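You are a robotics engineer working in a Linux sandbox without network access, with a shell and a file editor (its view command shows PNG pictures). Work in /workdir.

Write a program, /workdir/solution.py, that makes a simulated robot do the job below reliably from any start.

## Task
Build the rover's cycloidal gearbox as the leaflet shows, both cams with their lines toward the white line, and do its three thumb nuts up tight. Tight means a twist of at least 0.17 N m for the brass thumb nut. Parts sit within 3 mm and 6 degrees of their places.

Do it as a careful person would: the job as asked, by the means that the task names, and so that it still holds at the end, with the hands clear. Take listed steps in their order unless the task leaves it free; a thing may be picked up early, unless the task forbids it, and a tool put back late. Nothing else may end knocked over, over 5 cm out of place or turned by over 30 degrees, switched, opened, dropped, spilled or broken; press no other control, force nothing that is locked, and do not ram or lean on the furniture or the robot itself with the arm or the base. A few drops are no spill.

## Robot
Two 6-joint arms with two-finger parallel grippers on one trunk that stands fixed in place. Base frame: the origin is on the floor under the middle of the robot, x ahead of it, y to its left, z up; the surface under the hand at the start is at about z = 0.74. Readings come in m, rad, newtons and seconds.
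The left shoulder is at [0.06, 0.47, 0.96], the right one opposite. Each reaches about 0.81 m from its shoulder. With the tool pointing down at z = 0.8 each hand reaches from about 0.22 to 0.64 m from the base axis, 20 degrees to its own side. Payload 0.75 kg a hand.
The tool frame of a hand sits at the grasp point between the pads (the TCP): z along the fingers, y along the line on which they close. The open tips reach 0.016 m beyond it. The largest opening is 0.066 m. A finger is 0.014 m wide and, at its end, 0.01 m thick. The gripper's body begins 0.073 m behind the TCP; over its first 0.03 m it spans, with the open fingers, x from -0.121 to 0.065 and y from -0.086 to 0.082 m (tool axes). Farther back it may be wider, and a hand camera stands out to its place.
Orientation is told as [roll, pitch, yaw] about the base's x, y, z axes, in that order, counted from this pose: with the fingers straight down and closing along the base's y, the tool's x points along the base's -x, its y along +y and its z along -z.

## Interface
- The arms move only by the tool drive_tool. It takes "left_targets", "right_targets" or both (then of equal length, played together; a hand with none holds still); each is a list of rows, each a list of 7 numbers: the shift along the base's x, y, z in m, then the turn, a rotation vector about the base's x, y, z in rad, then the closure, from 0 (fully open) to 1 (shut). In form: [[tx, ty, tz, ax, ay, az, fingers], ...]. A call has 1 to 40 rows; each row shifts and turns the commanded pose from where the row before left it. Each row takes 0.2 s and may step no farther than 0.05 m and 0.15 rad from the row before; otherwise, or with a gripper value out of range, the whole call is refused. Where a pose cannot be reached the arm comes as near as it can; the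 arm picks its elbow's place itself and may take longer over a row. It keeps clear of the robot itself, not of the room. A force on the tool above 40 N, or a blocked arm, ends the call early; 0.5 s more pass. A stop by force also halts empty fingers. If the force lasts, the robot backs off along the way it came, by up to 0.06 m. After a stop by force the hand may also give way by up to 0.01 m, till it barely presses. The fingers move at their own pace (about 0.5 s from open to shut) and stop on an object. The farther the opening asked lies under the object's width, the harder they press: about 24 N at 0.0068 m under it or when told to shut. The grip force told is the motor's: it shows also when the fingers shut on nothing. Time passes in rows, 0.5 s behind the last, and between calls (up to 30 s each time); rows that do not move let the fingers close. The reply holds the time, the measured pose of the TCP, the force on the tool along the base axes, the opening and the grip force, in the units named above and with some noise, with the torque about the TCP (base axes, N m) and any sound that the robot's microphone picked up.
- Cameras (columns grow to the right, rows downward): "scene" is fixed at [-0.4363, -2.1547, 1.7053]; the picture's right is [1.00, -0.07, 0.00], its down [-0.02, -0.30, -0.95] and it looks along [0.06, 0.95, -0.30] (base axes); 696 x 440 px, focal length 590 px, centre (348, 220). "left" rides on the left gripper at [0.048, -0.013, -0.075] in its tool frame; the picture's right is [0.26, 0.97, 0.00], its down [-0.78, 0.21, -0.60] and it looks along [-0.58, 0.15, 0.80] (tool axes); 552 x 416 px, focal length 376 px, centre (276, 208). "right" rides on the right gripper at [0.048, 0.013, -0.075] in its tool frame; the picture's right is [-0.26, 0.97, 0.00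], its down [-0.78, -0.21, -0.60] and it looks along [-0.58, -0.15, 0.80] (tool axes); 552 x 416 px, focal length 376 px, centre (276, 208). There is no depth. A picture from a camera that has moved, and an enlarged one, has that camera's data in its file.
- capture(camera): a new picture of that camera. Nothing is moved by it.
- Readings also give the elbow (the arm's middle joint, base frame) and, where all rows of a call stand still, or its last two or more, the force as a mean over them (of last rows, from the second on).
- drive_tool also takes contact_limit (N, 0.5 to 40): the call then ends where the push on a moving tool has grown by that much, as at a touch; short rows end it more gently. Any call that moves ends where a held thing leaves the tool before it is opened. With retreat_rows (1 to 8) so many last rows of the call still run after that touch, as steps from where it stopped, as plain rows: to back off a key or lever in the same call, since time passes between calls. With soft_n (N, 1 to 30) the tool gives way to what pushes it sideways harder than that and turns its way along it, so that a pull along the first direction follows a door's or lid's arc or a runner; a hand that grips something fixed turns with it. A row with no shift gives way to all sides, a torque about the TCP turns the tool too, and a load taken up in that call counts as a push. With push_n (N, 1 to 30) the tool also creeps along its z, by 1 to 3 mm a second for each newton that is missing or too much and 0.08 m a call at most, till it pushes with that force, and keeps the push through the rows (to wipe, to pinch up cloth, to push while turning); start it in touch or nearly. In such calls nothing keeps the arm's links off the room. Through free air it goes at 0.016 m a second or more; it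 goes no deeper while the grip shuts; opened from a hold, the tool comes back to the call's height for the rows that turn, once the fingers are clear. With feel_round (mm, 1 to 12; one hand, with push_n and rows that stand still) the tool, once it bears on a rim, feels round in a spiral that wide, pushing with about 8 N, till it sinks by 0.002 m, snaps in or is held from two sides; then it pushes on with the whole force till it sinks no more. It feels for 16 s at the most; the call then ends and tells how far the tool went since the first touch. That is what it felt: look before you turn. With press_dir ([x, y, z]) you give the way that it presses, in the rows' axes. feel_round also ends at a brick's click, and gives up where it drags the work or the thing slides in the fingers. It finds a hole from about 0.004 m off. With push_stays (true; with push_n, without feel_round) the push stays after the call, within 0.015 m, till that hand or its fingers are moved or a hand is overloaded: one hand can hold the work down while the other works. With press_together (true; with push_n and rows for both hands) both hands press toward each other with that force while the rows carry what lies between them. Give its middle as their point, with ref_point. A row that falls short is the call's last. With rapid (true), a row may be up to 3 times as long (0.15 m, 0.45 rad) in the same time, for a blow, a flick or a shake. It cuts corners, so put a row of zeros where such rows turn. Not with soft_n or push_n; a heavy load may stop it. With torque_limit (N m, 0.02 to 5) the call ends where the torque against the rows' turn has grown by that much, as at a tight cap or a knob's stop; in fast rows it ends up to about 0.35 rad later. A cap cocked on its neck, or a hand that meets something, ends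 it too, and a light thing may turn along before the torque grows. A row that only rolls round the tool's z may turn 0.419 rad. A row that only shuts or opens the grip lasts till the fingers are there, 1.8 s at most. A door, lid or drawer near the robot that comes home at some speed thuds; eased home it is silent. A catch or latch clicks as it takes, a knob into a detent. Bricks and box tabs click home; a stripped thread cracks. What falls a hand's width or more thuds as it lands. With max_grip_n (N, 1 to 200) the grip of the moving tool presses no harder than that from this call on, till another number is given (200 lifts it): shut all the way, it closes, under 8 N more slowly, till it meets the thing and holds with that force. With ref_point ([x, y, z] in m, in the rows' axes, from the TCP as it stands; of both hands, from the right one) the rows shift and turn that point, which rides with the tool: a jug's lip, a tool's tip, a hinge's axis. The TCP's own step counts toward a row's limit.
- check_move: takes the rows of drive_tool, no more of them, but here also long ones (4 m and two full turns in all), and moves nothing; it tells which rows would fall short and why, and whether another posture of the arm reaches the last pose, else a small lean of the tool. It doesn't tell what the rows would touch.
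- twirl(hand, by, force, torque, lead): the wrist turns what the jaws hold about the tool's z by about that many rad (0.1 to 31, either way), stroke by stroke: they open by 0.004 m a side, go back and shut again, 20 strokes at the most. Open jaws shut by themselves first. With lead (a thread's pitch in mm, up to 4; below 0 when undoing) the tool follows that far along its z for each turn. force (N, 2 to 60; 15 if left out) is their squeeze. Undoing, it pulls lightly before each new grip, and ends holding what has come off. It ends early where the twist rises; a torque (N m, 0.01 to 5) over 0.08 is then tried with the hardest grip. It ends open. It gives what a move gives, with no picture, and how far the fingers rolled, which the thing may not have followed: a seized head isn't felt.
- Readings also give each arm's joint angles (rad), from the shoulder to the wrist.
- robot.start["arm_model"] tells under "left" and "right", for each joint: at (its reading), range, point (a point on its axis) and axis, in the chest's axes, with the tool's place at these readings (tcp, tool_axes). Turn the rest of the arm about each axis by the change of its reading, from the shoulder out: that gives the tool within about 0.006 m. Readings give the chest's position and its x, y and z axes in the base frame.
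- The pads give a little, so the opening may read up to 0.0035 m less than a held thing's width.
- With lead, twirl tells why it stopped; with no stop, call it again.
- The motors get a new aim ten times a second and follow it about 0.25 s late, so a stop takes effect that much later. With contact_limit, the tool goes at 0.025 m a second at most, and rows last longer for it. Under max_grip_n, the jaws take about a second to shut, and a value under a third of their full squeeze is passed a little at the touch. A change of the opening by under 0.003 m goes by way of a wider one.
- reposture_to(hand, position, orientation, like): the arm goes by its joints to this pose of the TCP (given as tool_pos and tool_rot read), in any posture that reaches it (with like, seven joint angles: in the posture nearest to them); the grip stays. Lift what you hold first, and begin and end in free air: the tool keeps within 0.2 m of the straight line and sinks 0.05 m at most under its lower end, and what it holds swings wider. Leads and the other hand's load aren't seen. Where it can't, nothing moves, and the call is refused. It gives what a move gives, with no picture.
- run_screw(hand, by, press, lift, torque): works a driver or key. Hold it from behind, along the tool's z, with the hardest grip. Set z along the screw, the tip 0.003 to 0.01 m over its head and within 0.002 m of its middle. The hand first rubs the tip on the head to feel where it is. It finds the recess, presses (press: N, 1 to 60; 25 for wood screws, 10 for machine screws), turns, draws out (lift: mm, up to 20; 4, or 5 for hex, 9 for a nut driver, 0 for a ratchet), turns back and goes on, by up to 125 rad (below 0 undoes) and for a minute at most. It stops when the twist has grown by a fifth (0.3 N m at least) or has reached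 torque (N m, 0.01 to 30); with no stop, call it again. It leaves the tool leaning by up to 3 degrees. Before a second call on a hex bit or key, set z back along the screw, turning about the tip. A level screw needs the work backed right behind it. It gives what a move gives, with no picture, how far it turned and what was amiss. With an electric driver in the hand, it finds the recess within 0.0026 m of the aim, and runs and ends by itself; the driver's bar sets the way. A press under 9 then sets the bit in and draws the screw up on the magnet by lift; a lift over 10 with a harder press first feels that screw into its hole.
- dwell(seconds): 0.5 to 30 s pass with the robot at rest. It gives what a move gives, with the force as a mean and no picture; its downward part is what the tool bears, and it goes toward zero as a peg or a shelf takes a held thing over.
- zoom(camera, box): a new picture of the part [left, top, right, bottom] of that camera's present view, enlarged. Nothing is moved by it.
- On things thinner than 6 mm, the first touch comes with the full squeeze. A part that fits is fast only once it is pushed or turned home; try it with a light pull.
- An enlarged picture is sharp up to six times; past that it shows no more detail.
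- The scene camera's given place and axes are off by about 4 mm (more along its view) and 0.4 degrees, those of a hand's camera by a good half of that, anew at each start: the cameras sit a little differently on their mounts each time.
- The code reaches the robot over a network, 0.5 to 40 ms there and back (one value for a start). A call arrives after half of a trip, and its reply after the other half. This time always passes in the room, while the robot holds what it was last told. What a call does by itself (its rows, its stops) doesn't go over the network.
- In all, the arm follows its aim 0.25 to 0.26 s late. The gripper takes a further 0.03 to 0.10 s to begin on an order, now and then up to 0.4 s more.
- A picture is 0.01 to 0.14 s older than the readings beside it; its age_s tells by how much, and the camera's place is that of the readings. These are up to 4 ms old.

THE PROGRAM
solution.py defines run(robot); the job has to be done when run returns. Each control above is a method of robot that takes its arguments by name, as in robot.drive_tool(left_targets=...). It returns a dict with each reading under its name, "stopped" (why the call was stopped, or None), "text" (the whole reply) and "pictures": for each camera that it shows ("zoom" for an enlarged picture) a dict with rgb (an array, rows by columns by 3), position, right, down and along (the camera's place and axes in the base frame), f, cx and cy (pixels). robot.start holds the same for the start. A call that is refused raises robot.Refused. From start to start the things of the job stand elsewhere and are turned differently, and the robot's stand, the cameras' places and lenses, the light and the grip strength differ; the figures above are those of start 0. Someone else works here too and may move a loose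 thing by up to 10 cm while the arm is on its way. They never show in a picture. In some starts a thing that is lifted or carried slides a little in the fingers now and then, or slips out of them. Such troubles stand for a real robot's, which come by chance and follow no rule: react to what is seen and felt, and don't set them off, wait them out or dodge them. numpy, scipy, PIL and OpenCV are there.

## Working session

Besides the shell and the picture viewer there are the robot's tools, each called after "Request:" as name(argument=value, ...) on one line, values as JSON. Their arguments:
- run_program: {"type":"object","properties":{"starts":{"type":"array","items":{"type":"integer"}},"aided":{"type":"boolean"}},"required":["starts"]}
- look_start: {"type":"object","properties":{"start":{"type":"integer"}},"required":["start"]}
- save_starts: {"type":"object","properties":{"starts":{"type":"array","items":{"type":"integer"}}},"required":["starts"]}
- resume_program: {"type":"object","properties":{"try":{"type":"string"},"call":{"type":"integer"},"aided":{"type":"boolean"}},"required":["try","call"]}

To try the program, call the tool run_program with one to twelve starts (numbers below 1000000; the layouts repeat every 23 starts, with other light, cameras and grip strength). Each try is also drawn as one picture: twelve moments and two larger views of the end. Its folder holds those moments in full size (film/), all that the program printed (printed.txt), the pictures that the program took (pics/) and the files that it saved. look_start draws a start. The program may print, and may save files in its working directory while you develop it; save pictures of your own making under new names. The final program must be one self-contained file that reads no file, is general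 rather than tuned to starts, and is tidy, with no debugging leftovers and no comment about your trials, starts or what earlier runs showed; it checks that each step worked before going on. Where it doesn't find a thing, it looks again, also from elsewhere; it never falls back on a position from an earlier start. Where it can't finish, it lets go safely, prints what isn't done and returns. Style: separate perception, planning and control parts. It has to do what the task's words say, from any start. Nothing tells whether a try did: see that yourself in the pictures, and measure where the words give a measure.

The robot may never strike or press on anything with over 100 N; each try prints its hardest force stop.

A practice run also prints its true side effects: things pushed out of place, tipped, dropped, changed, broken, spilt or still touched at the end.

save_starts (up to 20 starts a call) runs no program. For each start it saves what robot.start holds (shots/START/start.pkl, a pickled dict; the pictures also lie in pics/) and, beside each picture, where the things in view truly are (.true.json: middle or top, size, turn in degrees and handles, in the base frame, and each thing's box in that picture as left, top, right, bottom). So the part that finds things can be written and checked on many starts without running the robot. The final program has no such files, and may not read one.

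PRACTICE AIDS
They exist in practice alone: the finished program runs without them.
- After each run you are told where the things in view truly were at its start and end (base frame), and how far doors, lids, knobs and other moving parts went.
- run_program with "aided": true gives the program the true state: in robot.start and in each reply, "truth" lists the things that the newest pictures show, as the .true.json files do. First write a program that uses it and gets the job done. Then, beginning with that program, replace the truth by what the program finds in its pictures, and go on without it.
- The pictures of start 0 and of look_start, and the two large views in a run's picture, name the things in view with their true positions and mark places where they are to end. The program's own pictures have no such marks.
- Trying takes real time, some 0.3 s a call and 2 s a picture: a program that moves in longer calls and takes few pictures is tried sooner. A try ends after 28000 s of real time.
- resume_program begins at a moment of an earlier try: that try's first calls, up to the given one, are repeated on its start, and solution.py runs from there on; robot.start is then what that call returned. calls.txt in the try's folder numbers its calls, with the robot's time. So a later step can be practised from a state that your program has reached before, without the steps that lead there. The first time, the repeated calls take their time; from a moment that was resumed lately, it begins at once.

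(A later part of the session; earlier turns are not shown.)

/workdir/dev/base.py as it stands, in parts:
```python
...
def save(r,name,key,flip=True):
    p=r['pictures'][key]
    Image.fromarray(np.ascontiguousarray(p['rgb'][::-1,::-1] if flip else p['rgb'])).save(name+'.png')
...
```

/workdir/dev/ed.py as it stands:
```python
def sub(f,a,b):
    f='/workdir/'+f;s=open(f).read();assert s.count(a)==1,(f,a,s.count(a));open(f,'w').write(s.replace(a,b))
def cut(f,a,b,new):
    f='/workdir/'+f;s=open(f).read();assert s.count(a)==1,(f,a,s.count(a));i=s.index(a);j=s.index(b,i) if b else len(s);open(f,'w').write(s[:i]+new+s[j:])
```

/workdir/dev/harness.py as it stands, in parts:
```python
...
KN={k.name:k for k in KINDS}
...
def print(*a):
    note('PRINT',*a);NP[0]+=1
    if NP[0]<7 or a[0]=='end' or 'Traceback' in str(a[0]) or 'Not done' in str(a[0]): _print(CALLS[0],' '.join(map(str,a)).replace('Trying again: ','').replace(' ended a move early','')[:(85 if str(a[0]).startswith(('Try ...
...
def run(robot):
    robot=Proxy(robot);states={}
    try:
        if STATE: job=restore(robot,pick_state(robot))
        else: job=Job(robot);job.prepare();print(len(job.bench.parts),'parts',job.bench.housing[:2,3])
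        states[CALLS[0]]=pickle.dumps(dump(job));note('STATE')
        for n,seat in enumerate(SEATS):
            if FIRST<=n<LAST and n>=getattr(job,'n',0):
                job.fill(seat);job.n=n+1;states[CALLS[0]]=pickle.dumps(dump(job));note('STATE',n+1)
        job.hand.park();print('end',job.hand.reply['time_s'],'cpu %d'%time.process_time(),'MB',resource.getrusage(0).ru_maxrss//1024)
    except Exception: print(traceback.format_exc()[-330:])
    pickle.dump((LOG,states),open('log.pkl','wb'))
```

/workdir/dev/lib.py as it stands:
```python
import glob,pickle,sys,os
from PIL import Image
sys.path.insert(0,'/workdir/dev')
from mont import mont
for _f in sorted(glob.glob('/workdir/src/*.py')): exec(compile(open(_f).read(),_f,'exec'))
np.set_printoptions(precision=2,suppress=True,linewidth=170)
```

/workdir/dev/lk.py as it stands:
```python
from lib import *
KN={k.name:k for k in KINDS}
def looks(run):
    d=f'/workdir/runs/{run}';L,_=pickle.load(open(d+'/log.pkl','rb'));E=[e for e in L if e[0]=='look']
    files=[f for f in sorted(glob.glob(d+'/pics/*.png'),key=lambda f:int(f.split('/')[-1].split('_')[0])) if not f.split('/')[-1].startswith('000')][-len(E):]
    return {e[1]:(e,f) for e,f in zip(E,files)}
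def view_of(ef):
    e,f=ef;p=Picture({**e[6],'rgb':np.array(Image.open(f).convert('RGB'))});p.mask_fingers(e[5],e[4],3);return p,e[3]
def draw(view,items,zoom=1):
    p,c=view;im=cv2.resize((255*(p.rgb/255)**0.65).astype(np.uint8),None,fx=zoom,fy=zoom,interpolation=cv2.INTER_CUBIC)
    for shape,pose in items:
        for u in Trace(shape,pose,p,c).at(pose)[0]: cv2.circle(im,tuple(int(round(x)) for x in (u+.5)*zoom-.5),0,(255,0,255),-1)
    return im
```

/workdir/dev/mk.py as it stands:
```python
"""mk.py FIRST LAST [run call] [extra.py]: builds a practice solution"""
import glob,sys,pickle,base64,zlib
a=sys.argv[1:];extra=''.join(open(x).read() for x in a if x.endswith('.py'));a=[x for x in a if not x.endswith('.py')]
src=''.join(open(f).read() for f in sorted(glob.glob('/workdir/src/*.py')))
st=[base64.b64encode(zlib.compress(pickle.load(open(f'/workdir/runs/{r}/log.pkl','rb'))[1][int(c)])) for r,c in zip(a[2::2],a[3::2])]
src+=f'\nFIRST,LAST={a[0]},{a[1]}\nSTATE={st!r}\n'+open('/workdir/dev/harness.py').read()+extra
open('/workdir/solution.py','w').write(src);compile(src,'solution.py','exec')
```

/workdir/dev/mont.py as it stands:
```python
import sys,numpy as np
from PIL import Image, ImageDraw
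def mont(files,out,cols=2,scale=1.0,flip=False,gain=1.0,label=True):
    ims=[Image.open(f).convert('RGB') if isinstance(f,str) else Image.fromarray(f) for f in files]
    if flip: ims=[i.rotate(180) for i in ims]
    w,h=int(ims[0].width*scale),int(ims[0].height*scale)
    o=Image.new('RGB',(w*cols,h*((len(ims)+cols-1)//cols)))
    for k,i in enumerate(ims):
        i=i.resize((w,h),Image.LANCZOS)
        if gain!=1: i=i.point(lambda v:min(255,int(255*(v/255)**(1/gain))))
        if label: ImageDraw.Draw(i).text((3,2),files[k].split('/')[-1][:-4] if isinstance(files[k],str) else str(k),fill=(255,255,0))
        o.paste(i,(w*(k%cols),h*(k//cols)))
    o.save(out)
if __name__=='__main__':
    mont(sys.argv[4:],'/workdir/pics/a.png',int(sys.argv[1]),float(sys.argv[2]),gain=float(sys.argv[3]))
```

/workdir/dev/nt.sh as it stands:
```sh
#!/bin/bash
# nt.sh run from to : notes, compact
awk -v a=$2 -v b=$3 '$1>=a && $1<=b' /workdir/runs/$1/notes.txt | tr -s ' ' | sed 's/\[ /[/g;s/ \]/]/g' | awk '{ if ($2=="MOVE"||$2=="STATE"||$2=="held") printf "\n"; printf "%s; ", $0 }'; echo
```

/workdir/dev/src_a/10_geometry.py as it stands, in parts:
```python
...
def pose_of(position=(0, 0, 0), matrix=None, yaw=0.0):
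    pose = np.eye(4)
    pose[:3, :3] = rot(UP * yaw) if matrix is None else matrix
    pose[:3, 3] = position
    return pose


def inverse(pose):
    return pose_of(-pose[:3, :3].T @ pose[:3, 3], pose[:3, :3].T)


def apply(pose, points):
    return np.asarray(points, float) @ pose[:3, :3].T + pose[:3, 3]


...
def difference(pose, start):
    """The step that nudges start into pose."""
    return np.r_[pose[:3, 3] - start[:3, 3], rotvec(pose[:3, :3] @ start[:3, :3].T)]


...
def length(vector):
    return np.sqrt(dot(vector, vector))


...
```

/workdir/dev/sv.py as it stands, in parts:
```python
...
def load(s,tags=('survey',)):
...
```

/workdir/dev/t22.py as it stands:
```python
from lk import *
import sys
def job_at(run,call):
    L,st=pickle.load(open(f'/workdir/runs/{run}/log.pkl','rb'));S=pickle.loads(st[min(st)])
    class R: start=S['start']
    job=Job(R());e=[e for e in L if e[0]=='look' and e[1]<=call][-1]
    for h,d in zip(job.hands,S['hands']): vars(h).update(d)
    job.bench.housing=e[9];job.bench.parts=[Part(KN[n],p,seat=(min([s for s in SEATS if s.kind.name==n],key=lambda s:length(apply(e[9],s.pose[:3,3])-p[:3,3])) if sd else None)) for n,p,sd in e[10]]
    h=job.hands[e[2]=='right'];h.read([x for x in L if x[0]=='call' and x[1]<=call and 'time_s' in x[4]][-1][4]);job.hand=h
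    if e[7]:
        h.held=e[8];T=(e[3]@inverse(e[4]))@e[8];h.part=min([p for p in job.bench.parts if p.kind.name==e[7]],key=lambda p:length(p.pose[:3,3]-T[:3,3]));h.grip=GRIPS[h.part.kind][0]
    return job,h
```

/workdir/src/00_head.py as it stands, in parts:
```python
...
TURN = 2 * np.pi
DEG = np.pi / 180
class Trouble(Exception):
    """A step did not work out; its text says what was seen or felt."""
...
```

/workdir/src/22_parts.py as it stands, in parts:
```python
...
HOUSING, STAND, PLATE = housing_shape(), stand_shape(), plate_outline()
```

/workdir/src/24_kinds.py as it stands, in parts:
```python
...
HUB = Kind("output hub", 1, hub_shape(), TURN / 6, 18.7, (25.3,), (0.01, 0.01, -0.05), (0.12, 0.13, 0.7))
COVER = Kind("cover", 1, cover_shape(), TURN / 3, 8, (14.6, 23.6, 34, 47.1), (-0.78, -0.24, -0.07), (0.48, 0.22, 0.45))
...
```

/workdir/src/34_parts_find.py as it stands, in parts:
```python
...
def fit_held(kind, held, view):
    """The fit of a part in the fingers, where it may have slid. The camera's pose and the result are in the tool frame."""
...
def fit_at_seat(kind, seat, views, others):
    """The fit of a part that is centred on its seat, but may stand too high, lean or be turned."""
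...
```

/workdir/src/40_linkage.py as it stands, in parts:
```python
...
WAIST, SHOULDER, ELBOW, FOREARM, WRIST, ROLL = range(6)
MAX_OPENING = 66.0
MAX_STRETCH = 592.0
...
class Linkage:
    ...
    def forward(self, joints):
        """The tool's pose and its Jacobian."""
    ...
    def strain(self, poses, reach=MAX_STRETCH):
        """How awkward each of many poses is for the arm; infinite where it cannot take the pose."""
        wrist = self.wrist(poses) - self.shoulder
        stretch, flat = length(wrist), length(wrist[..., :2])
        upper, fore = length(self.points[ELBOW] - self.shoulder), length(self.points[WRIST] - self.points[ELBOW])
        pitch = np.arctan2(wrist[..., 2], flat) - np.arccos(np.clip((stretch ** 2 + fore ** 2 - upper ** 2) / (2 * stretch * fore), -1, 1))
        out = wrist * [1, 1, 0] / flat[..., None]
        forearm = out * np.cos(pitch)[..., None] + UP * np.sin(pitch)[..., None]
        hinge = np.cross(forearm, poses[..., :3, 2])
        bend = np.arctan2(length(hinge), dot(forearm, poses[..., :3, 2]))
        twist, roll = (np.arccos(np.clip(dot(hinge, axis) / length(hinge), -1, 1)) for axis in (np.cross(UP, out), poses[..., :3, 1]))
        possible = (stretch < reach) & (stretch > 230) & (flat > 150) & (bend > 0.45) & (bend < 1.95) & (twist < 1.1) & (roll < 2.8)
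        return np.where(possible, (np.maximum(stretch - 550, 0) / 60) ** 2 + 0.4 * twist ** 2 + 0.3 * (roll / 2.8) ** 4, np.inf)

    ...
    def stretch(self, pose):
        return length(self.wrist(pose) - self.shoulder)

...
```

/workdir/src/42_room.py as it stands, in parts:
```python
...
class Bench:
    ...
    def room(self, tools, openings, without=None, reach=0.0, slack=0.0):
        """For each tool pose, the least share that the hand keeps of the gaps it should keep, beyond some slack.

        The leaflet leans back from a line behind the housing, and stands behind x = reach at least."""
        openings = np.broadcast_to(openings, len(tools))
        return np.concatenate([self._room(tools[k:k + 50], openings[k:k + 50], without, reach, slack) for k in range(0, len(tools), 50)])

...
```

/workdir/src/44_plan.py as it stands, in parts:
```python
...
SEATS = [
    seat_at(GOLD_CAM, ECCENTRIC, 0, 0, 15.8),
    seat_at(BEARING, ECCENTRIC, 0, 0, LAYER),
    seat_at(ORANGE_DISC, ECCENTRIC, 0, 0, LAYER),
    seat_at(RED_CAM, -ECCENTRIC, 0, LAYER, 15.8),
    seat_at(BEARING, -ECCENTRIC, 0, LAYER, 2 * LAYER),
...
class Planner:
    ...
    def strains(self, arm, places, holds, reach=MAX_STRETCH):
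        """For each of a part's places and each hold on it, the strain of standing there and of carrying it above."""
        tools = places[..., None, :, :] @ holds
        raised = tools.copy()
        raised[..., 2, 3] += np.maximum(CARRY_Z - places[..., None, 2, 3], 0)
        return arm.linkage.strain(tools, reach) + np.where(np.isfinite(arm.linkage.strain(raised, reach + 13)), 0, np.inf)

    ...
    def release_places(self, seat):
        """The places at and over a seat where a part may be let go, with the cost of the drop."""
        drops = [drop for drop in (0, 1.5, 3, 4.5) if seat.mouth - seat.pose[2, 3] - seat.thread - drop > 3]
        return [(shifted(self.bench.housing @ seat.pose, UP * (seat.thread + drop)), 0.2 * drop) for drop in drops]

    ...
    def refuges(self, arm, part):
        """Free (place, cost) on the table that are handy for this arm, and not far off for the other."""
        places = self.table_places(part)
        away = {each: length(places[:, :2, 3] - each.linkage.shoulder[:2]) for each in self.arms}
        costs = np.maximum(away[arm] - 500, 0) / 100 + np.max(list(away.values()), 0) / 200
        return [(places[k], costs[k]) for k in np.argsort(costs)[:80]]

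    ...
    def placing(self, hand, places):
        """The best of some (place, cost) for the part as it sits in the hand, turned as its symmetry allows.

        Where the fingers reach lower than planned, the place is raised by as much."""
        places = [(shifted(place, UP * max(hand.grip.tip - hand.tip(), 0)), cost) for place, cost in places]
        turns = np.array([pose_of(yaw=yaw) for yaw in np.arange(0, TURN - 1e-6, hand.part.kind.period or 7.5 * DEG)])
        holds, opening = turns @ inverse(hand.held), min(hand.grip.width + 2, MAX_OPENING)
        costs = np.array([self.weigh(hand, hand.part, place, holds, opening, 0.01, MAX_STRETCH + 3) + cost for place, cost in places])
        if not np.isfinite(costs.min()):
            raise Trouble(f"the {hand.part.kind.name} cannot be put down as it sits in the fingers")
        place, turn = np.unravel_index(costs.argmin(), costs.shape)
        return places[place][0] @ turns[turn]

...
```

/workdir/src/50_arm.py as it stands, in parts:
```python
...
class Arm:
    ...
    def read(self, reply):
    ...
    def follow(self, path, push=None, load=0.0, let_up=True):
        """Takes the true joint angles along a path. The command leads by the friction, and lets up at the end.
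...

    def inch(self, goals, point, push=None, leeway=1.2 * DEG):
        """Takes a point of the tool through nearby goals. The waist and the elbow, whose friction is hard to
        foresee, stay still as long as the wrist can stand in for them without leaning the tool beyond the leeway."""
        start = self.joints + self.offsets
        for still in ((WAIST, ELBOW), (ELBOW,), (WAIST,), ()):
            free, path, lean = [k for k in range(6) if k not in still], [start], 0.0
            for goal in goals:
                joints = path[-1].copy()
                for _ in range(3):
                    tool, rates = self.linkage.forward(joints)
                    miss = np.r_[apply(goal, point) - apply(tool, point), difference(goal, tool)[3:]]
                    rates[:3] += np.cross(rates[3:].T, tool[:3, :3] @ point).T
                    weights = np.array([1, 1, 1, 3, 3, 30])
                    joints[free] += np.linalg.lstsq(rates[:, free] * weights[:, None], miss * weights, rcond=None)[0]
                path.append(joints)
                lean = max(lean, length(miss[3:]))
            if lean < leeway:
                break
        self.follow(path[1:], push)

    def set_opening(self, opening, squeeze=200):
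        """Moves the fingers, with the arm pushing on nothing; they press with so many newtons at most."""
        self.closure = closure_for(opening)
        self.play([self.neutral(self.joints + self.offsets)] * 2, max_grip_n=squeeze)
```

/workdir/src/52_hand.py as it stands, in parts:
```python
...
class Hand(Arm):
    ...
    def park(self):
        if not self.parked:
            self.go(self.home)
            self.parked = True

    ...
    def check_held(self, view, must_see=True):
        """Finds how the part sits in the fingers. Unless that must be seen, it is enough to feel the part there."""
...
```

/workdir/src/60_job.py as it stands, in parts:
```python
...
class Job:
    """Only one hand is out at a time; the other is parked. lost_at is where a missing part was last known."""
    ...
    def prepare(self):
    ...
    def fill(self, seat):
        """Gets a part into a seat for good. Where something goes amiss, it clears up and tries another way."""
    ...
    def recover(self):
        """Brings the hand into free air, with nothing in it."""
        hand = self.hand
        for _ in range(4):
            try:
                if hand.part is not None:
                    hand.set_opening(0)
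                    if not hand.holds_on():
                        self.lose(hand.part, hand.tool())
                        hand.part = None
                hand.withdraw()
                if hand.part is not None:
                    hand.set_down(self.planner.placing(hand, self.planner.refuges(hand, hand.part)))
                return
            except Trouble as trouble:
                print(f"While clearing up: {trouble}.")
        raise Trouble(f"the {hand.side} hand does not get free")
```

```bash
cd /workdir/dev; sed -i 's/h.grip=GRIPS\[h.part.kind\]\[0\]/h.grip=min(GRIPS[h.part.kind],key=lambda g:abs(g.width-h.opening-1)+g.cost*0.01)/' t22.py; python - <<'E'
from t22 import *
import time
for run,c,n in (('033_start3',161,None),('033_start0',353,12),('033_start1',388,15),('033_start8',362,12)):
    job,h=job_at(run,c);P=h.part;L=looks(run);h.check_held((view_of(L[c])[0],None))
    try: print(run,'%.1f'%h.tip(),job.planner.placing(h,job.planner.release_places(SEATS[n]) if n else job.planner.refuges(h,P))[:3,3])
    except Trouble as t: print(run,t,h.tip())
L=looks('033_start8')
for c in (407,413,417):
    e=L[c][0];t=time.time();f=fit_held(HUB,e[8],(view_of(L[c])[0],e[4]));d=difference(f.pose,e[8]);print(c,f.score,d[:3],d[3:]/DEG,time.time()-t)
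L=looks('033_start4');print([c for c in L if 380<c<410])
for c in [c for c in L if 385<c<400]:
    e=L[c][0];seat=e[9]@SEATS[14].pose;t=time.time();f=fit_at_seat(COVER,seat,[view_of(L[c])],[(HOUSING,e[9])]+[(KN[n].shape,p) for n,p,s in e[10] if n!='cover']);d=difference(f.pose,seat);print(c,f.score,f.count,d[:3],d[3:]/DEG,time.time()-t)
E
```

```text
033_start3 -0.2 [363.6   73.47 741.37]
033_start0 10.9 [420.93 -69.27 802.07]
033_start1 the thumb nut cannot be put down as it sits in the fingers 4.422790702337213
033_start8 10.9 [422.89 -75.72 802.07]
407 0.8341436630275776 [-2.26  0.19  0.75] [-0.04 -3.19  0.77] 0.9071197509765625
413 0.21350988339053772 [-8.01 -3.15 -3.8 ] [-1.58  0.13 -5.64] 5.558080196380615
417 0.2688836864561816 [-9.66 -3.28 -5.32] [-0.58 -2.26 -9.86] 5.787110090255737
[381, 384, 389, 392, 394, 396, 398, 400, 402, 406]
389 0.969948945635853 460 [-0.13  0.39  7.18] [0.85 9.91 0.12] 6.344589471817017
392 0.9750093248787766 1321 [-0.24  0.13  6.77] [0.46 9.18 0.03] 3.4704160690307617
394 0.9481332884300232 1156 [-0.12  0.17  6.83] [0.69 9.6  0.08] 10.999828100204468
396 0.9516794745462566 1119 [-0.01  0.12  6.72] [0.72 9.56 0.05] 10.087324380874634
398 0.9669021941242097 1324 [-0.3   0.06  6.62] [ 0.51  9.21 -0.01] 3.411083936691284
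```

```bash
cd /workdir/dev; ./nt.sh 033_start8 385 414 | cut -c1-420; python - <<'E'
from t22 import *
L=looks('033_start8');ims=[]
for c in (398,407,413):
    e=L[c][0];v=view_of(L[c]);ims.append(draw((v[0],e[4]),[(HUB.shape,e[8])]))
Image.fromarray(np.hstack(ims)).save('/workdir/pics/a.png')
job,h=job_at('033_start1',388);P=h.part;L=looks('033_start1');h.check_held((view_of(L[388])[0],None))
for pl,c in job.planner.release_places(SEATS[15]):
    turns=np.array([pose_of(yaw=y) for y in np.arange(0,TURN,15*DEG)]);tools=pl@turns@inverse(h.held)
    print(h.linkage.stretch(tools).round(),job.planner.strains(h,pl,turns@inverse(h.held),MAX_STRETCH+3).round(1),job.bench.room(tools,26.4,P).round(1))
E
```

```text
385 housing [-0.56 -0.3 0.04] [-0.08 0.03 0.12]; 385 INSPECT roller 0.89 354 [-0.17 0.06 0.38] [0.2 0.18 1.41]; 
385 STATE 13; 
385 MOVE output hub left tilt 24 cost 1.85 w 18.90 seat [484. 260.] t=831; 388 locate 0.75 513 [0.66 -7.2 0.07] -1.8; 390 locate 0.75 563 [0.32 0.88 0.08] 0.2; 391 inch [0.5 2.35 -1.47] [1.37 -0.49 0.32]; 392 inch [-0.12 1.69 -2.65] [1.16 -0.35 0.38]; 393 inch [1.38 0.33 -2.5] [1.02 -0.72 0.07]; 394 inch [1.26 1.28 -2.] [1.18 -0.68 0.14]; 395 opening 0.00 18.30 22.20; 
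396 held 0.73 557 [0.01 -0.41 -0.83] [0.2 -0.43 -0.02]; 
398 held 0.53 517 [1.29 -0.39 2.81] [-0.33 -3.55 -2.33]; 398 housing [0.11 0.23 -0.53] [-0.15 -0.01 -0.17]; 399 inch [-3.23 0.79 -0.54] [-0.17 0.06 0.14]; 400 inch [-2.5 2.86 -7.93] [0.09 0.14 -0.1]; 
401 held 0.81 516 [-1.94 0.2 3.9] [-0.36 -1.78 0.2]; 401 housing [-0.12 0.39 -0.51] [-0.11 0.02 -0.02]; 402 inch [-2.4 2.36 2.24] [0.5 -1.02 0.17]; 403 inch [-2.67 3.32 -10.18] [0.38 0.1 -0.17]; 
404 held 0.83 523 [-0.52 -0.1 0.28] [0.06 -0.64 -0.1]; 404 housing [-0.18 0.16 -0.08] [-0.15 -0.03 0.]; 405 inch [-5.76 1.94 -2.64] [-0.05 0.39 0.02]; 406 inch [-1.68 4.07 -8.34] [0.21 0.13 -0.18]; 
407 held 0.83 529 [-2.26 0.19 0.75] [-0.04 -3.19 0.77]; 407 housing [-0.05 -0.08 -0.04] [-0.12 -0. 0.02]; 408 PRINT Trying again: the left arm ended a move early: it fell short of a pose.; 409 opening 0.00 18.10 21.60; 
413 held 0.18 526 [6.62 0.7 0.83] [0.4 4.51 -0.47]; 413 PRINT While clearing up: the output hub does not show clearly in the fingers.; 414 opening 0.00 18.10 22.10; 
[633. 623. 614. 606. 600. 596. 595. 597. 601. 608. 616. 626. 635. 645. 653. 661. 666. 669. 670. 669. 665. 659. 651. 642.] [inf inf inf inf inf inf inf inf inf inf inf inf inf inf inf inf inf inf inf inf inf inf inf inf] [8.7 8.7 8.6 8.8 8.7 8.7 8.7 8.7 8.7 9.  8.6 8.7 8.7 8.7 8.7 8.8 8.6 8.7 8.7 8.7 8.7 9.  8.6 8.7]
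[633. 623. 614. 606. 600. 597. 596. 597. 602. 608. 616. 626. 636. 645. 654. 661. 666. 670. 670. 669. 665. 659. 651. 643.] [inf inf inf inf inf inf inf inf inf inf inf inf inf inf inf inf inf inf inf inf inf inf inf inf] [9.1 9.1 9.1 9.2 9.2 9.1 9.1 9.1 9.1 9.3 9.1 9.1 9.1 9.1 9.1 9.1 9.1 9.1 9.1 9.1 9.1 9.3 9.1 9.1]
```

View /workdir/pics/a.png

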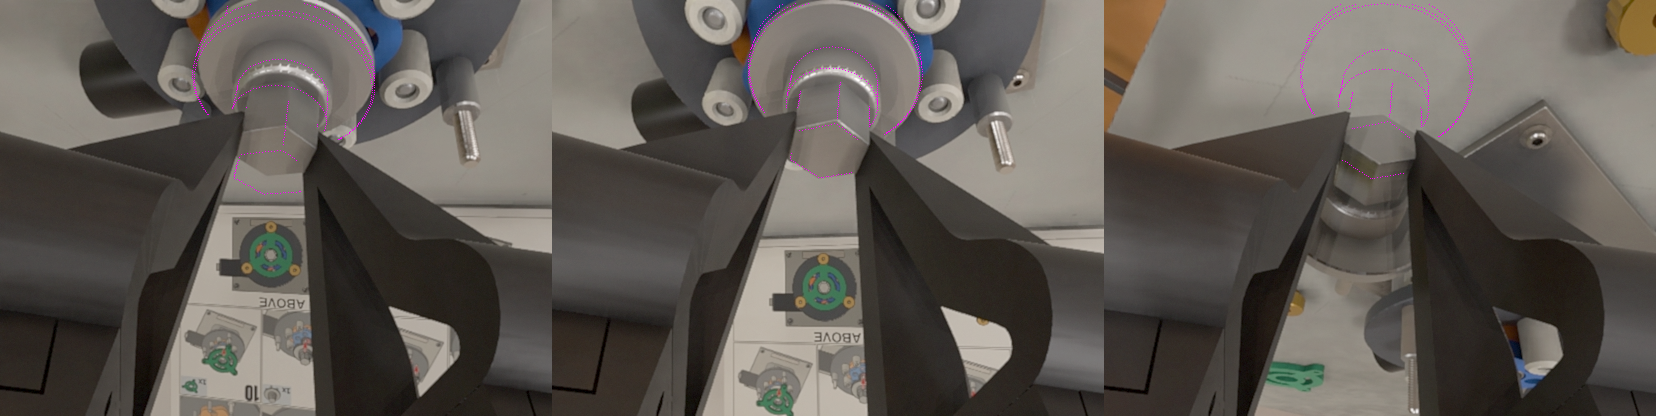

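```bash
cd /workdir/dev; python - <<'E'
from lib import *
np.set_printoptions(precision=3,linewidth=200)
L,st=pickle.load(open('/workdir/runs/033_start8/log.pkl','rb'))
for e in L:
    if e[0]=='call' and 404<e[1]<413 and e[2]!='capture':
        o=e[4];k=e[3];print(e[1],e[2][:5],o['left_tool_pos'],o['left_tool_rot'],o['left_joint angles'],o['left_force'],[l for l in o['text'].split('\n') if 'reach' in l])
        if e[1] in(408,410): print((np.array(k['left_targets'])*[1000,1000,1000,1,1,1,1])[:12,:6])
E
```

```text
405 drive [0.4486, -0.0467, 0.8592] [0.026, -0.318, -0.555] [0.972, 1.063, 0.0, 0.524, -0.159, 1.278, 0.445] [2.3, -2.8, -0.4] []
406 drive [0.447, -0.0428, 0.8605] [0.028, -0.314, -0.559] [0.97, 1.03, 0.0, 0.583, -0.157, 1.253, 0.443] [5.2, -7.6, -1.6] []
408 drive [0.2188, 0.2618, 0.7939] [-0.038, -0.229, -0.569] [0.958, 0.068, 0.0, 2.599, -0.201, 0.255, 0.571] [5.0, -4.5, -4.4] ["left hand out of reach, approached as far as the arm can: row 11 (row 11: the arm would meet the robot's body; short by 0.023 m and 0.0 rad)"]
[[  0.92    4.85  -12.278   0.013   0.011  -0.002]
 [-14.132  20.884  -3.168   0.01    0.026   0.004]
 [-14.132  20.884  -3.168   0.01    0.026   0.004]
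 [-26.967  35.073  -9.13   -0.003   0.008  -0.006]
 [-26.967  35.073  -9.13   -0.003   0.008  -0.006]
 [-26.967  35.073  -9.13   -0.003   0.008  -0.006]
 [-26.967  35.073  -9.13   -0.003   0.008  -0.006]
 [-26.967  35.073  -9.13   -0.003   0.008  -0.006]
 [-26.967  35.073  -9.13   -0.003   0.008  -0.006]
 [-26.967  35.073  -9.13   -0.003   0.008  -0.006]
 [-26.967  35.073  -9.13   -0.003   0.008  -0.006]
 [ 27.209 -35.76   10.023   0.002  -0.009   0.007]]
409 drive [0.2185, 0.262, 0.7939] [-0.039, -0.229, -0.571] [0.958, 0.068, 0.0, 2.601, -0.202, 0.253, 0.572] [4.8, -4.4, -5.2] []
410 drive [0.2158, 0.2642, 0.9182] [-0.047, -0.239, -0.574] [0.958, -0.358, 0.0, 2.452, -0.061, 0.81, 0.414] [-0.3, -1.1, -1.3] []
[[ 2.262 -3.617  4.063 -0.013 -0.007 -0.003]
 [-0.103  0.042  8.246 -0.     0.     0.   ]
 [-0.079  0.068  8.251 -0.    -0.     0.   ]
 [-0.065  0.092  8.253 -0.    -0.     0.   ]
 [-0.06   0.111  8.254 -0.    -0.     0.   ]
 [-0.059  0.129  8.252 -0.    -0.     0.   ]
 [-0.062  0.145  8.249 -0.    -0.     0.   ]
 [-0.066  0.16   8.244 -0.    -0.     0.   ]
 [-0.071  0.174  8.237 -0.    -0.     0.   ]
 [-0.077  0.186  8.23  -0.    -0.     0.   ]
 [-0.084  0.198  8.222 -0.    -0.     0.   ]
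 [-0.091  0.209  8.213 -0.    -0.     0.   ]]
411 repos [0.2155, 0.2649, 0.9189] [-0.043, -0.23, -0.571] [0.958, -0.356, 0.0, 2.445, -0.063, 0.826, 0.419] [-1.8, 5.9, -2.8] []
412 drive [0.315, 0.011, 0.8026] [0.021, -0.248, -1.07] [1.072, 0.642, 0.0, 1.524, -0.031, 0.728, 0.024] [-4.2, 6.3, -0.2] []
```

```bash
cd /workdir/dev; python - <<'E'
from ed import *
f='src/50_arm.py'
cut(f,'    def inch(self','    def set_opening','''    def detour(self, goals, point, still):
        """Joint angles that take a point of the tool through goals while some joints stay still, and the worst lean on the way."""
        free, path, lean = [k for k in range(6) if k not in still], [self.joints + self.offsets], 0.0
        weights = np.array([1, 1, 1, 3, 3, 30])
        for goal in goals:
            joints = path[-1].copy()
            for _ in range(4):
                tool, rates = self.linkage.forward(joints)
                miss = np.r_[apply(goal, point) - apply(tool, point), difference(goal, tool)[3:]]
                rates[:3] += np.cross(rates[3:].T, tool[:3, :3] @ point).T
                joints[free] += np.clip(np.linalg.lstsq(rates[:, free] * weights[:, None], miss * weights, rcond=None)[0], -0.2, 0.2)
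            overreaches = ELBOW in free and self.linkage.stretch(tool) > max(MAX_STRETCH + 4, self.linkage.stretch(self.tool()))
            lean = np.inf if overreaches or length(miss[:3]) > 0.5 else max(lean, length(miss[3:]))
            path.append(joints)
        return path[1:], lean

    def inch(self, goals, point, push=None):
        """Takes a point of the tool through nearby goals. The waist and the elbow, whose friction is hard to
        foresee, stay still as long as the wrist can stand in for them without leaning the tool much."""
        detours = [self.detour(goals, point, still) for still in ((WAIST, ELBOW), (ELBOW,), (WAIST,), ())]
        path, lean = min(detours, key=lambda detour: max(detour[1], 1.2 * DEG))
        if lean > 4 * DEG:
            raise Trouble(f"the {self.side} arm is at the end of its reach")
        self.follow(path, push)

''')
sub('src/40_linkage.py','''        return np.where(possible, (np.maximum(stretch - 550, 0) / 60) ** 2 + 0.4 * twist ** 2 + 0.3 * (roll / 2.8) ** 4, np.inf)''','''        straight = (np.maximum(stretch - 550, 0) / 60) ** 2 + (np.maximum(stretch - 578, 0) / 14) ** 2
        return np.where(possible, straight + 0.4 * twist ** 2 + 0.3 * (roll / 2.8) ** 4, np.inf)''')
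sub('src/44_plan.py','0.01, MAX_STRETCH + 3)','0.01, MAX_STRETCH + 4)')
E
cat >> ../src/60_job.py <<'E'
    def stand_back(self):
        """Lets go of whatever is held, on the table if that can be done, and takes the hands clear."""
        try:
            self.recover()
        except Trouble:
            self.hand.part = None
            self.hand.set_opening(MAX_OPENING)
        self.hand.park()


def run(robot):
    job, pending = Job(robot), list(SEATS)
    try:
        job.prepare()
        while pending:
            job.fill(pending[0])
            pending.pop(0)
    except Trouble as trouble:
        print(f"Stopping: {trouble}. Not done: {', '.join(seat.kind.name for seat in pending)}.")
    try:
        job.stand_back()
    except Trouble as trouble:
        print(f"The hands are not clear: {trouble}.")
E
python - <<'E'
s=open('/workdir/src/60_job.py').read()
s=s.replace('get free")\n\n\n    def stand_back','get free")\n\n    def stand_back');open('/workdir/src/60_job.py','w').write(s)
from t22 import *
L=looks('033_start8')
for c in (398,):
    e=L[c][0];f=fit_held(HUB,e[8],(view_of(L[c])[0],e[4]));d=difference(f.pose,e[8]);print(c,f.score,d[:3],d[3:]/DEG)
E
tail -45 ../src/60_job.py | head -24; cat t9.py | head -30
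```

```text
398 0.8184178909318005 [2.38 0.18 5.47] [-0.25 -0.78 -0.08]
                self.planner.failures.append(self.hand.tool())
                self.recover()
        raise Trouble(f"the {seat.kind.name} could not be fitted")

    def recover(self):
        """Brings the hand into free air, with nothing in it."""
        hand = self.hand
        for _ in range(4):
            try:
                if hand.part is not None:
                    hand.set_opening(0)
                    if not hand.holds_on():
                        self.lose(hand.part, hand.tool())
                        hand.part = None
                hand.withdraw()
                if hand.part is not None:
                    hand.set_down(self.planner.placing(hand, self.planner.refuges(hand, hand.part)))
                return
            except Trouble as trouble:
                print(f"While clearing up: {trouble}.")
        raise Trouble(f"the {hand.side} hand does not get free")

    def stand_back(self):
        """Lets go of whatever is held, on the table if that can be done, and takes the hands clear."""
from sv import *
KN={k.name:k for k in KINDS}
for s in map(int,sys.argv[1:]):
    _,_,arms=load(s,());parts,H=pickle.load(open(f'lay{s}.pkl','rb'));b=Bench();b.housing=H;b.parts=[Part(KN[n],P) for n,P in parts if P[0,3]-H[0,3]<240];pl=Planner(list(arms.values()),b);t0=time.time();txt=''
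    for seat in SEATS:
        txt+=' '+seat.kind.name[:3]
        if not b.loose(seat.kind): b.parts.append(Part(seat.kind,pose_of((300,0,740))))
        for k in range(3):
            try: m=pl.next_move(seat)
            except Trouble as e: txt+='!!';m=None;break
            tilt=np.arcsin(m.grip.pose[2,0])/DEG
            txt+='%s%s%d/%.1f'%('>' if k else ':',m.arm.side[0],round(-tilt),m.cost)
            m.arm.part,m.arm.grip,m.arm.held=m.part,m.grip,inverse(m.grip.pose);assert pl.still_good(m)
            m.part.pose=pl.placing(m.arm,pl.release_places(seat) if m.places is None else m.places);m.part.staged=True
            if m.places is None: break
        p=m.part if m else b.loose(seat.kind)[0];p.pose=H@seat.pose;p.seat=seat
        if seat.thread:
            a,f,sp=pl.turning(p);txt+='[%s%d:%d]'%(a.side[0],round(np.arccos(-f[2,2])/DEG),round(sp/DEG))
    print(s,np.round(H[:2,3],-1),'%.0fs'%(time.time()-t0),txt,flush=True)
```

```bash
cd /workdir/dev; (python t9.py 0 2 3 5 6 > /tmp/a.txt 2>&1 &  python t9.py 7 8 9 10 11 > /tmp/b.txt 2>&1; wait); cat /tmp/a.txt /tmp/b.txt | cut -c1-420; cd ..; python - <<'E'
import sys;sys.path.insert(0,'dev')
from ed import *
sub('dev/harness.py',"job.hand.park();print('end'","job.stand_back();print('end'")
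sub('dev/harness.py',"    except Exception: print(traceback.format_exc()[-330:])","    except Trouble as t: print('Not done',t)\n    except Exception: print('Traceback',traceback.format_exc()[-300:])")
E
python dev/mk.py 0 18
```

```text
Traceback (most recent call last):
  File "/workdir/dev/t9.py", line 14, in <module>
    m.part.pose=pl.placing(m.arm,pl.release_places(seat) if m.places is None else m.places);m.part.staged=True
                ~~~~~~~~~~^^^^^^^^^^^^^^^^^^^^^^^^^^^^^^^^^^^^^^^^^^^^^^^^^^^^^^^^^^^^^^^^^
  File "/workdir/src/44_plan.py", line 195, in placing
    places = [(shifted(place, UP * max(hand.grip.tip - hand.tip(), 0)), cost) for place, cost in places]
                                                       ^^^^^^^^
AttributeError: 'Arm' object has no attribute 'tip'
Traceback (most recent call last):
  File "/workdir/dev/t9.py", line 14, in <module>
    m.part.pose=pl.placing(m.arm,pl.release_places(seat) if m.places is None else m.places);m.part.staged=True
                ~~~~~~~~~~^^^^^^^^^^^^^^^^^^^^^^^^^^^^^^^^^^^^^^^^^^^^^^^^^^^^^^^^^^^^^^^^^
  File "/workdir/src/44_plan.py", line 195, in placing
    places = [(shifted(place, UP * max(hand.grip.tip - hand.tip(), 0)), cost) for place, cost in places]
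                                                       ^^^^^^^^
AttributeError: 'Arm' object has no attribute 'tip'
```

```bash
cd /workdir/dev; sed -i 's/m.arm.part,m.arm.grip,m.arm.held=m.part,m.grip,inverse(m.grip.pose);/m.arm.part,m.arm.grip,m.arm.held=m.part,m.grip,inverse(m.grip.pose);m.arm.tip=lambda:m.grip.tip;/' t9.py; (python t9.py 0 2 3 5 6 > /tmp/a.txt 2>&1 &  python t9.py 7 8 9 10 11 > /tmp/b.txt 2>&1; wait); cat /tmp/a.txt /tmp/b.txt | cut -c1-420
```

```text
0 [450. -50.] 38s  gol:l18/2.7 bal:r6/0.3 ora:l36/3.6>r6/0.5 red:r6/0.4 bal:r6/0.3 blu:r6/0.5 rol:r18/1.2 rol:r24/2.1 rol:l18/1.8 rol:l24/2.8 rol:l12/1.1 rol:l30/2.6 rol:l24/2.6 out:l24/1.7 cov:r0/0.1 thu:r6/0.1[r0:307] thu:l18/1.0[l24:105] thu:l36/3.5>r0/0.0[r0:315]
2 [400. -90.] 68s  gol:l18/2.2>r0/0.2 bal:r0/0.2 ora:l0/4.3>r-10/2.7 red:r0/0.4 bal:l24/2.0 blu:r6/0.6 rol:r0/0.1 rol:r12/1.6 rol:l24/2.9 rol:l0/2.4>r12/0.8 rol:l18/1.3 rol:l0/1.8>r0/0.2 rol:l0/1.7>r0/0.2 out:r12/0.4 cov:r0/0.1 thu:r6/0.2[r0:307] thu:r6/0.3[r0:307] thu:r0/0.1[r0:315]
3 [ 500. -110.] 68s  gol:l0/1.9>r6/0.3 bal:r0/0.3 ora:l12/2.8>r6/1.0 red:r6/0.3 bal:l24/2.8>r6/0.4 blu:r6/0.5 rol:r12/0.8 rol:r30/2.7 rol:l0/2.4>r12/0.9 rol:r30/8.9>r12/1.0 rol:l6/2.8>r6/1.2 rol:l0/2.1>r6/0.6 rol:l42/3.9>r0/0.2 out:r6/0.1 cov:r0/0.1 thu:r6/0.1[r0:307] thu:r30/2.9[r36:127] thu:r0/0.0[r0:315]
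5 [450. -10.] 37s  gol:l12/0.8 bal:r12/0.6 ora:l6/3.7 red:r12/0.8 bal:l12/0.7 blu:l30/4.4>l18/1.7 rol:r6/0.4 rol:l12/1.4 rol:l12/0.9 rol:l18/2.1 rol:l6/0.9 rol:l24/1.9 rol:l12/1.7 out:l12/0.7 cov:r6/0.3 thu:r6/0.3[r12:142] thu:l12/0.4[l12:120] thu:r30/2.4[r0:315]
6 [400.   0.] 30s  gol:l6/0.5 bal:l6/0.4 ora:l6/0.7 red:r6/0.6 bal:l6/0.3 blu:r12/0.6 rol:l12/0.7 rol:l6/0.9 rol:l6/0.9 rol:l12/1.0 rol:l6/0.9 rol:l12/0.8 rol:l-10/0.7 out:l18/1.1 cov:r0/0.2 thu:r0/0.1[r0:307] thu:l0/0.1[l0:307] thu:l0/0.1[l0:315]
7 [ 400. -100.] 78s  gol:l18/2.2>r0/0.2 bal:r0/0.2 ora:l0/1.9>r0/0.3 red:r0/0.2 bal:l24/2.0 blu:r6/0.6 rol:r12/0.8 rol:r24/2.3 rol:l6/2.4>r-10/0.8 rol:l0/2.3>r12/0.8 rol:l18/1.4 rol:l0/1.8>r0/0.2 rol:l0/1.7>r0/0.2 out:r24/1.7 cov:r0/0.1 thu:r0/0.1[r0:307] thu:r6/0.4[r0:307] thu:r12/0.4[r0:315]
8 [450. -50.] 55s  gol:r6/0.3 bal:l24/2.0 ora:r-30/3.3>r6/0.5 red:r6/0.4 bal:l18/2.1 blu:r6/0.6 rol:r24/2.5 rol:l0/3.0>r12/1.5 rol:l18/2.0 rol:l24/3.2>r12/1.1 rol:l12/1.3 rol:l0/2.1>r0/0.6 rol:l24/2.9 out:l24/1.9 cov:r0/0.1 thu:r0/0.1[r0:307] thu:l18/1.0[l30:112] thu:r12/0.4[r0:315]
9 [500.  50.] 41s  gol:l12/0.7 bal:l18/1.1 ora:l6/2.8 red:r18/2.7>l12/0.6 bal:r30/2.8 blu:r0/3.2>l18/1.7 rol:l18/1.3 rol:l12/1.4 rol:l12/0.9 rol:l-20/1.6 rol:l6/0.9 rol:l18/1.5 rol:l12/1.4 out:l12/0.5 cov:r0/3.3>l24/1.8 thu:l24/2.0[r36:90] thu:l12/0.4[l12:127] thu:l6/0.1[l0:307]
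10 [500.   0.] 47s  gol:l18/1.3 bal:r18/1.4 ora:l18/6.2>r18/4.1 red:r0/2.8>l18/1.2 bal:l30/2.8 blu:r24/2.2 rol:r18/1.1 rol:l18/2.8 rol:l12/1.2 rol:l24/2.7 rol:l12/1.1 rol:l30/2.6 rol:l18/2.0 out:r48/5.4>l18/1.2 cov:r18/1.2 thu:r18/1.0[r30:112] thu:r36/3.8>l18/0.9[l24:112] thu:r12/0.6[l12:120]
11 [450.  50.] 31s  gol:l6/0.4 bal:l12/0.6 ora:l0/0.4 red:r0/1.9>l6/0.3 bal:r24/1.7 blu:l18/1.6 rol:l12/0.6 rol:l6/0.9 rol:l6/0.9 rol:l12/0.9 rol:l6/0.9 rol:l12/0.7 rol:l0/0.4 out:l18/1.0 cov:r-20/2.1 thu:r18/0.9[l30:112] thu:l6/0.1[l0:307] thu:l0/0.0[l0:315]
```

```bash
cd /workdir; python dev/mk.py 0 18
```

```text
(no output)
```

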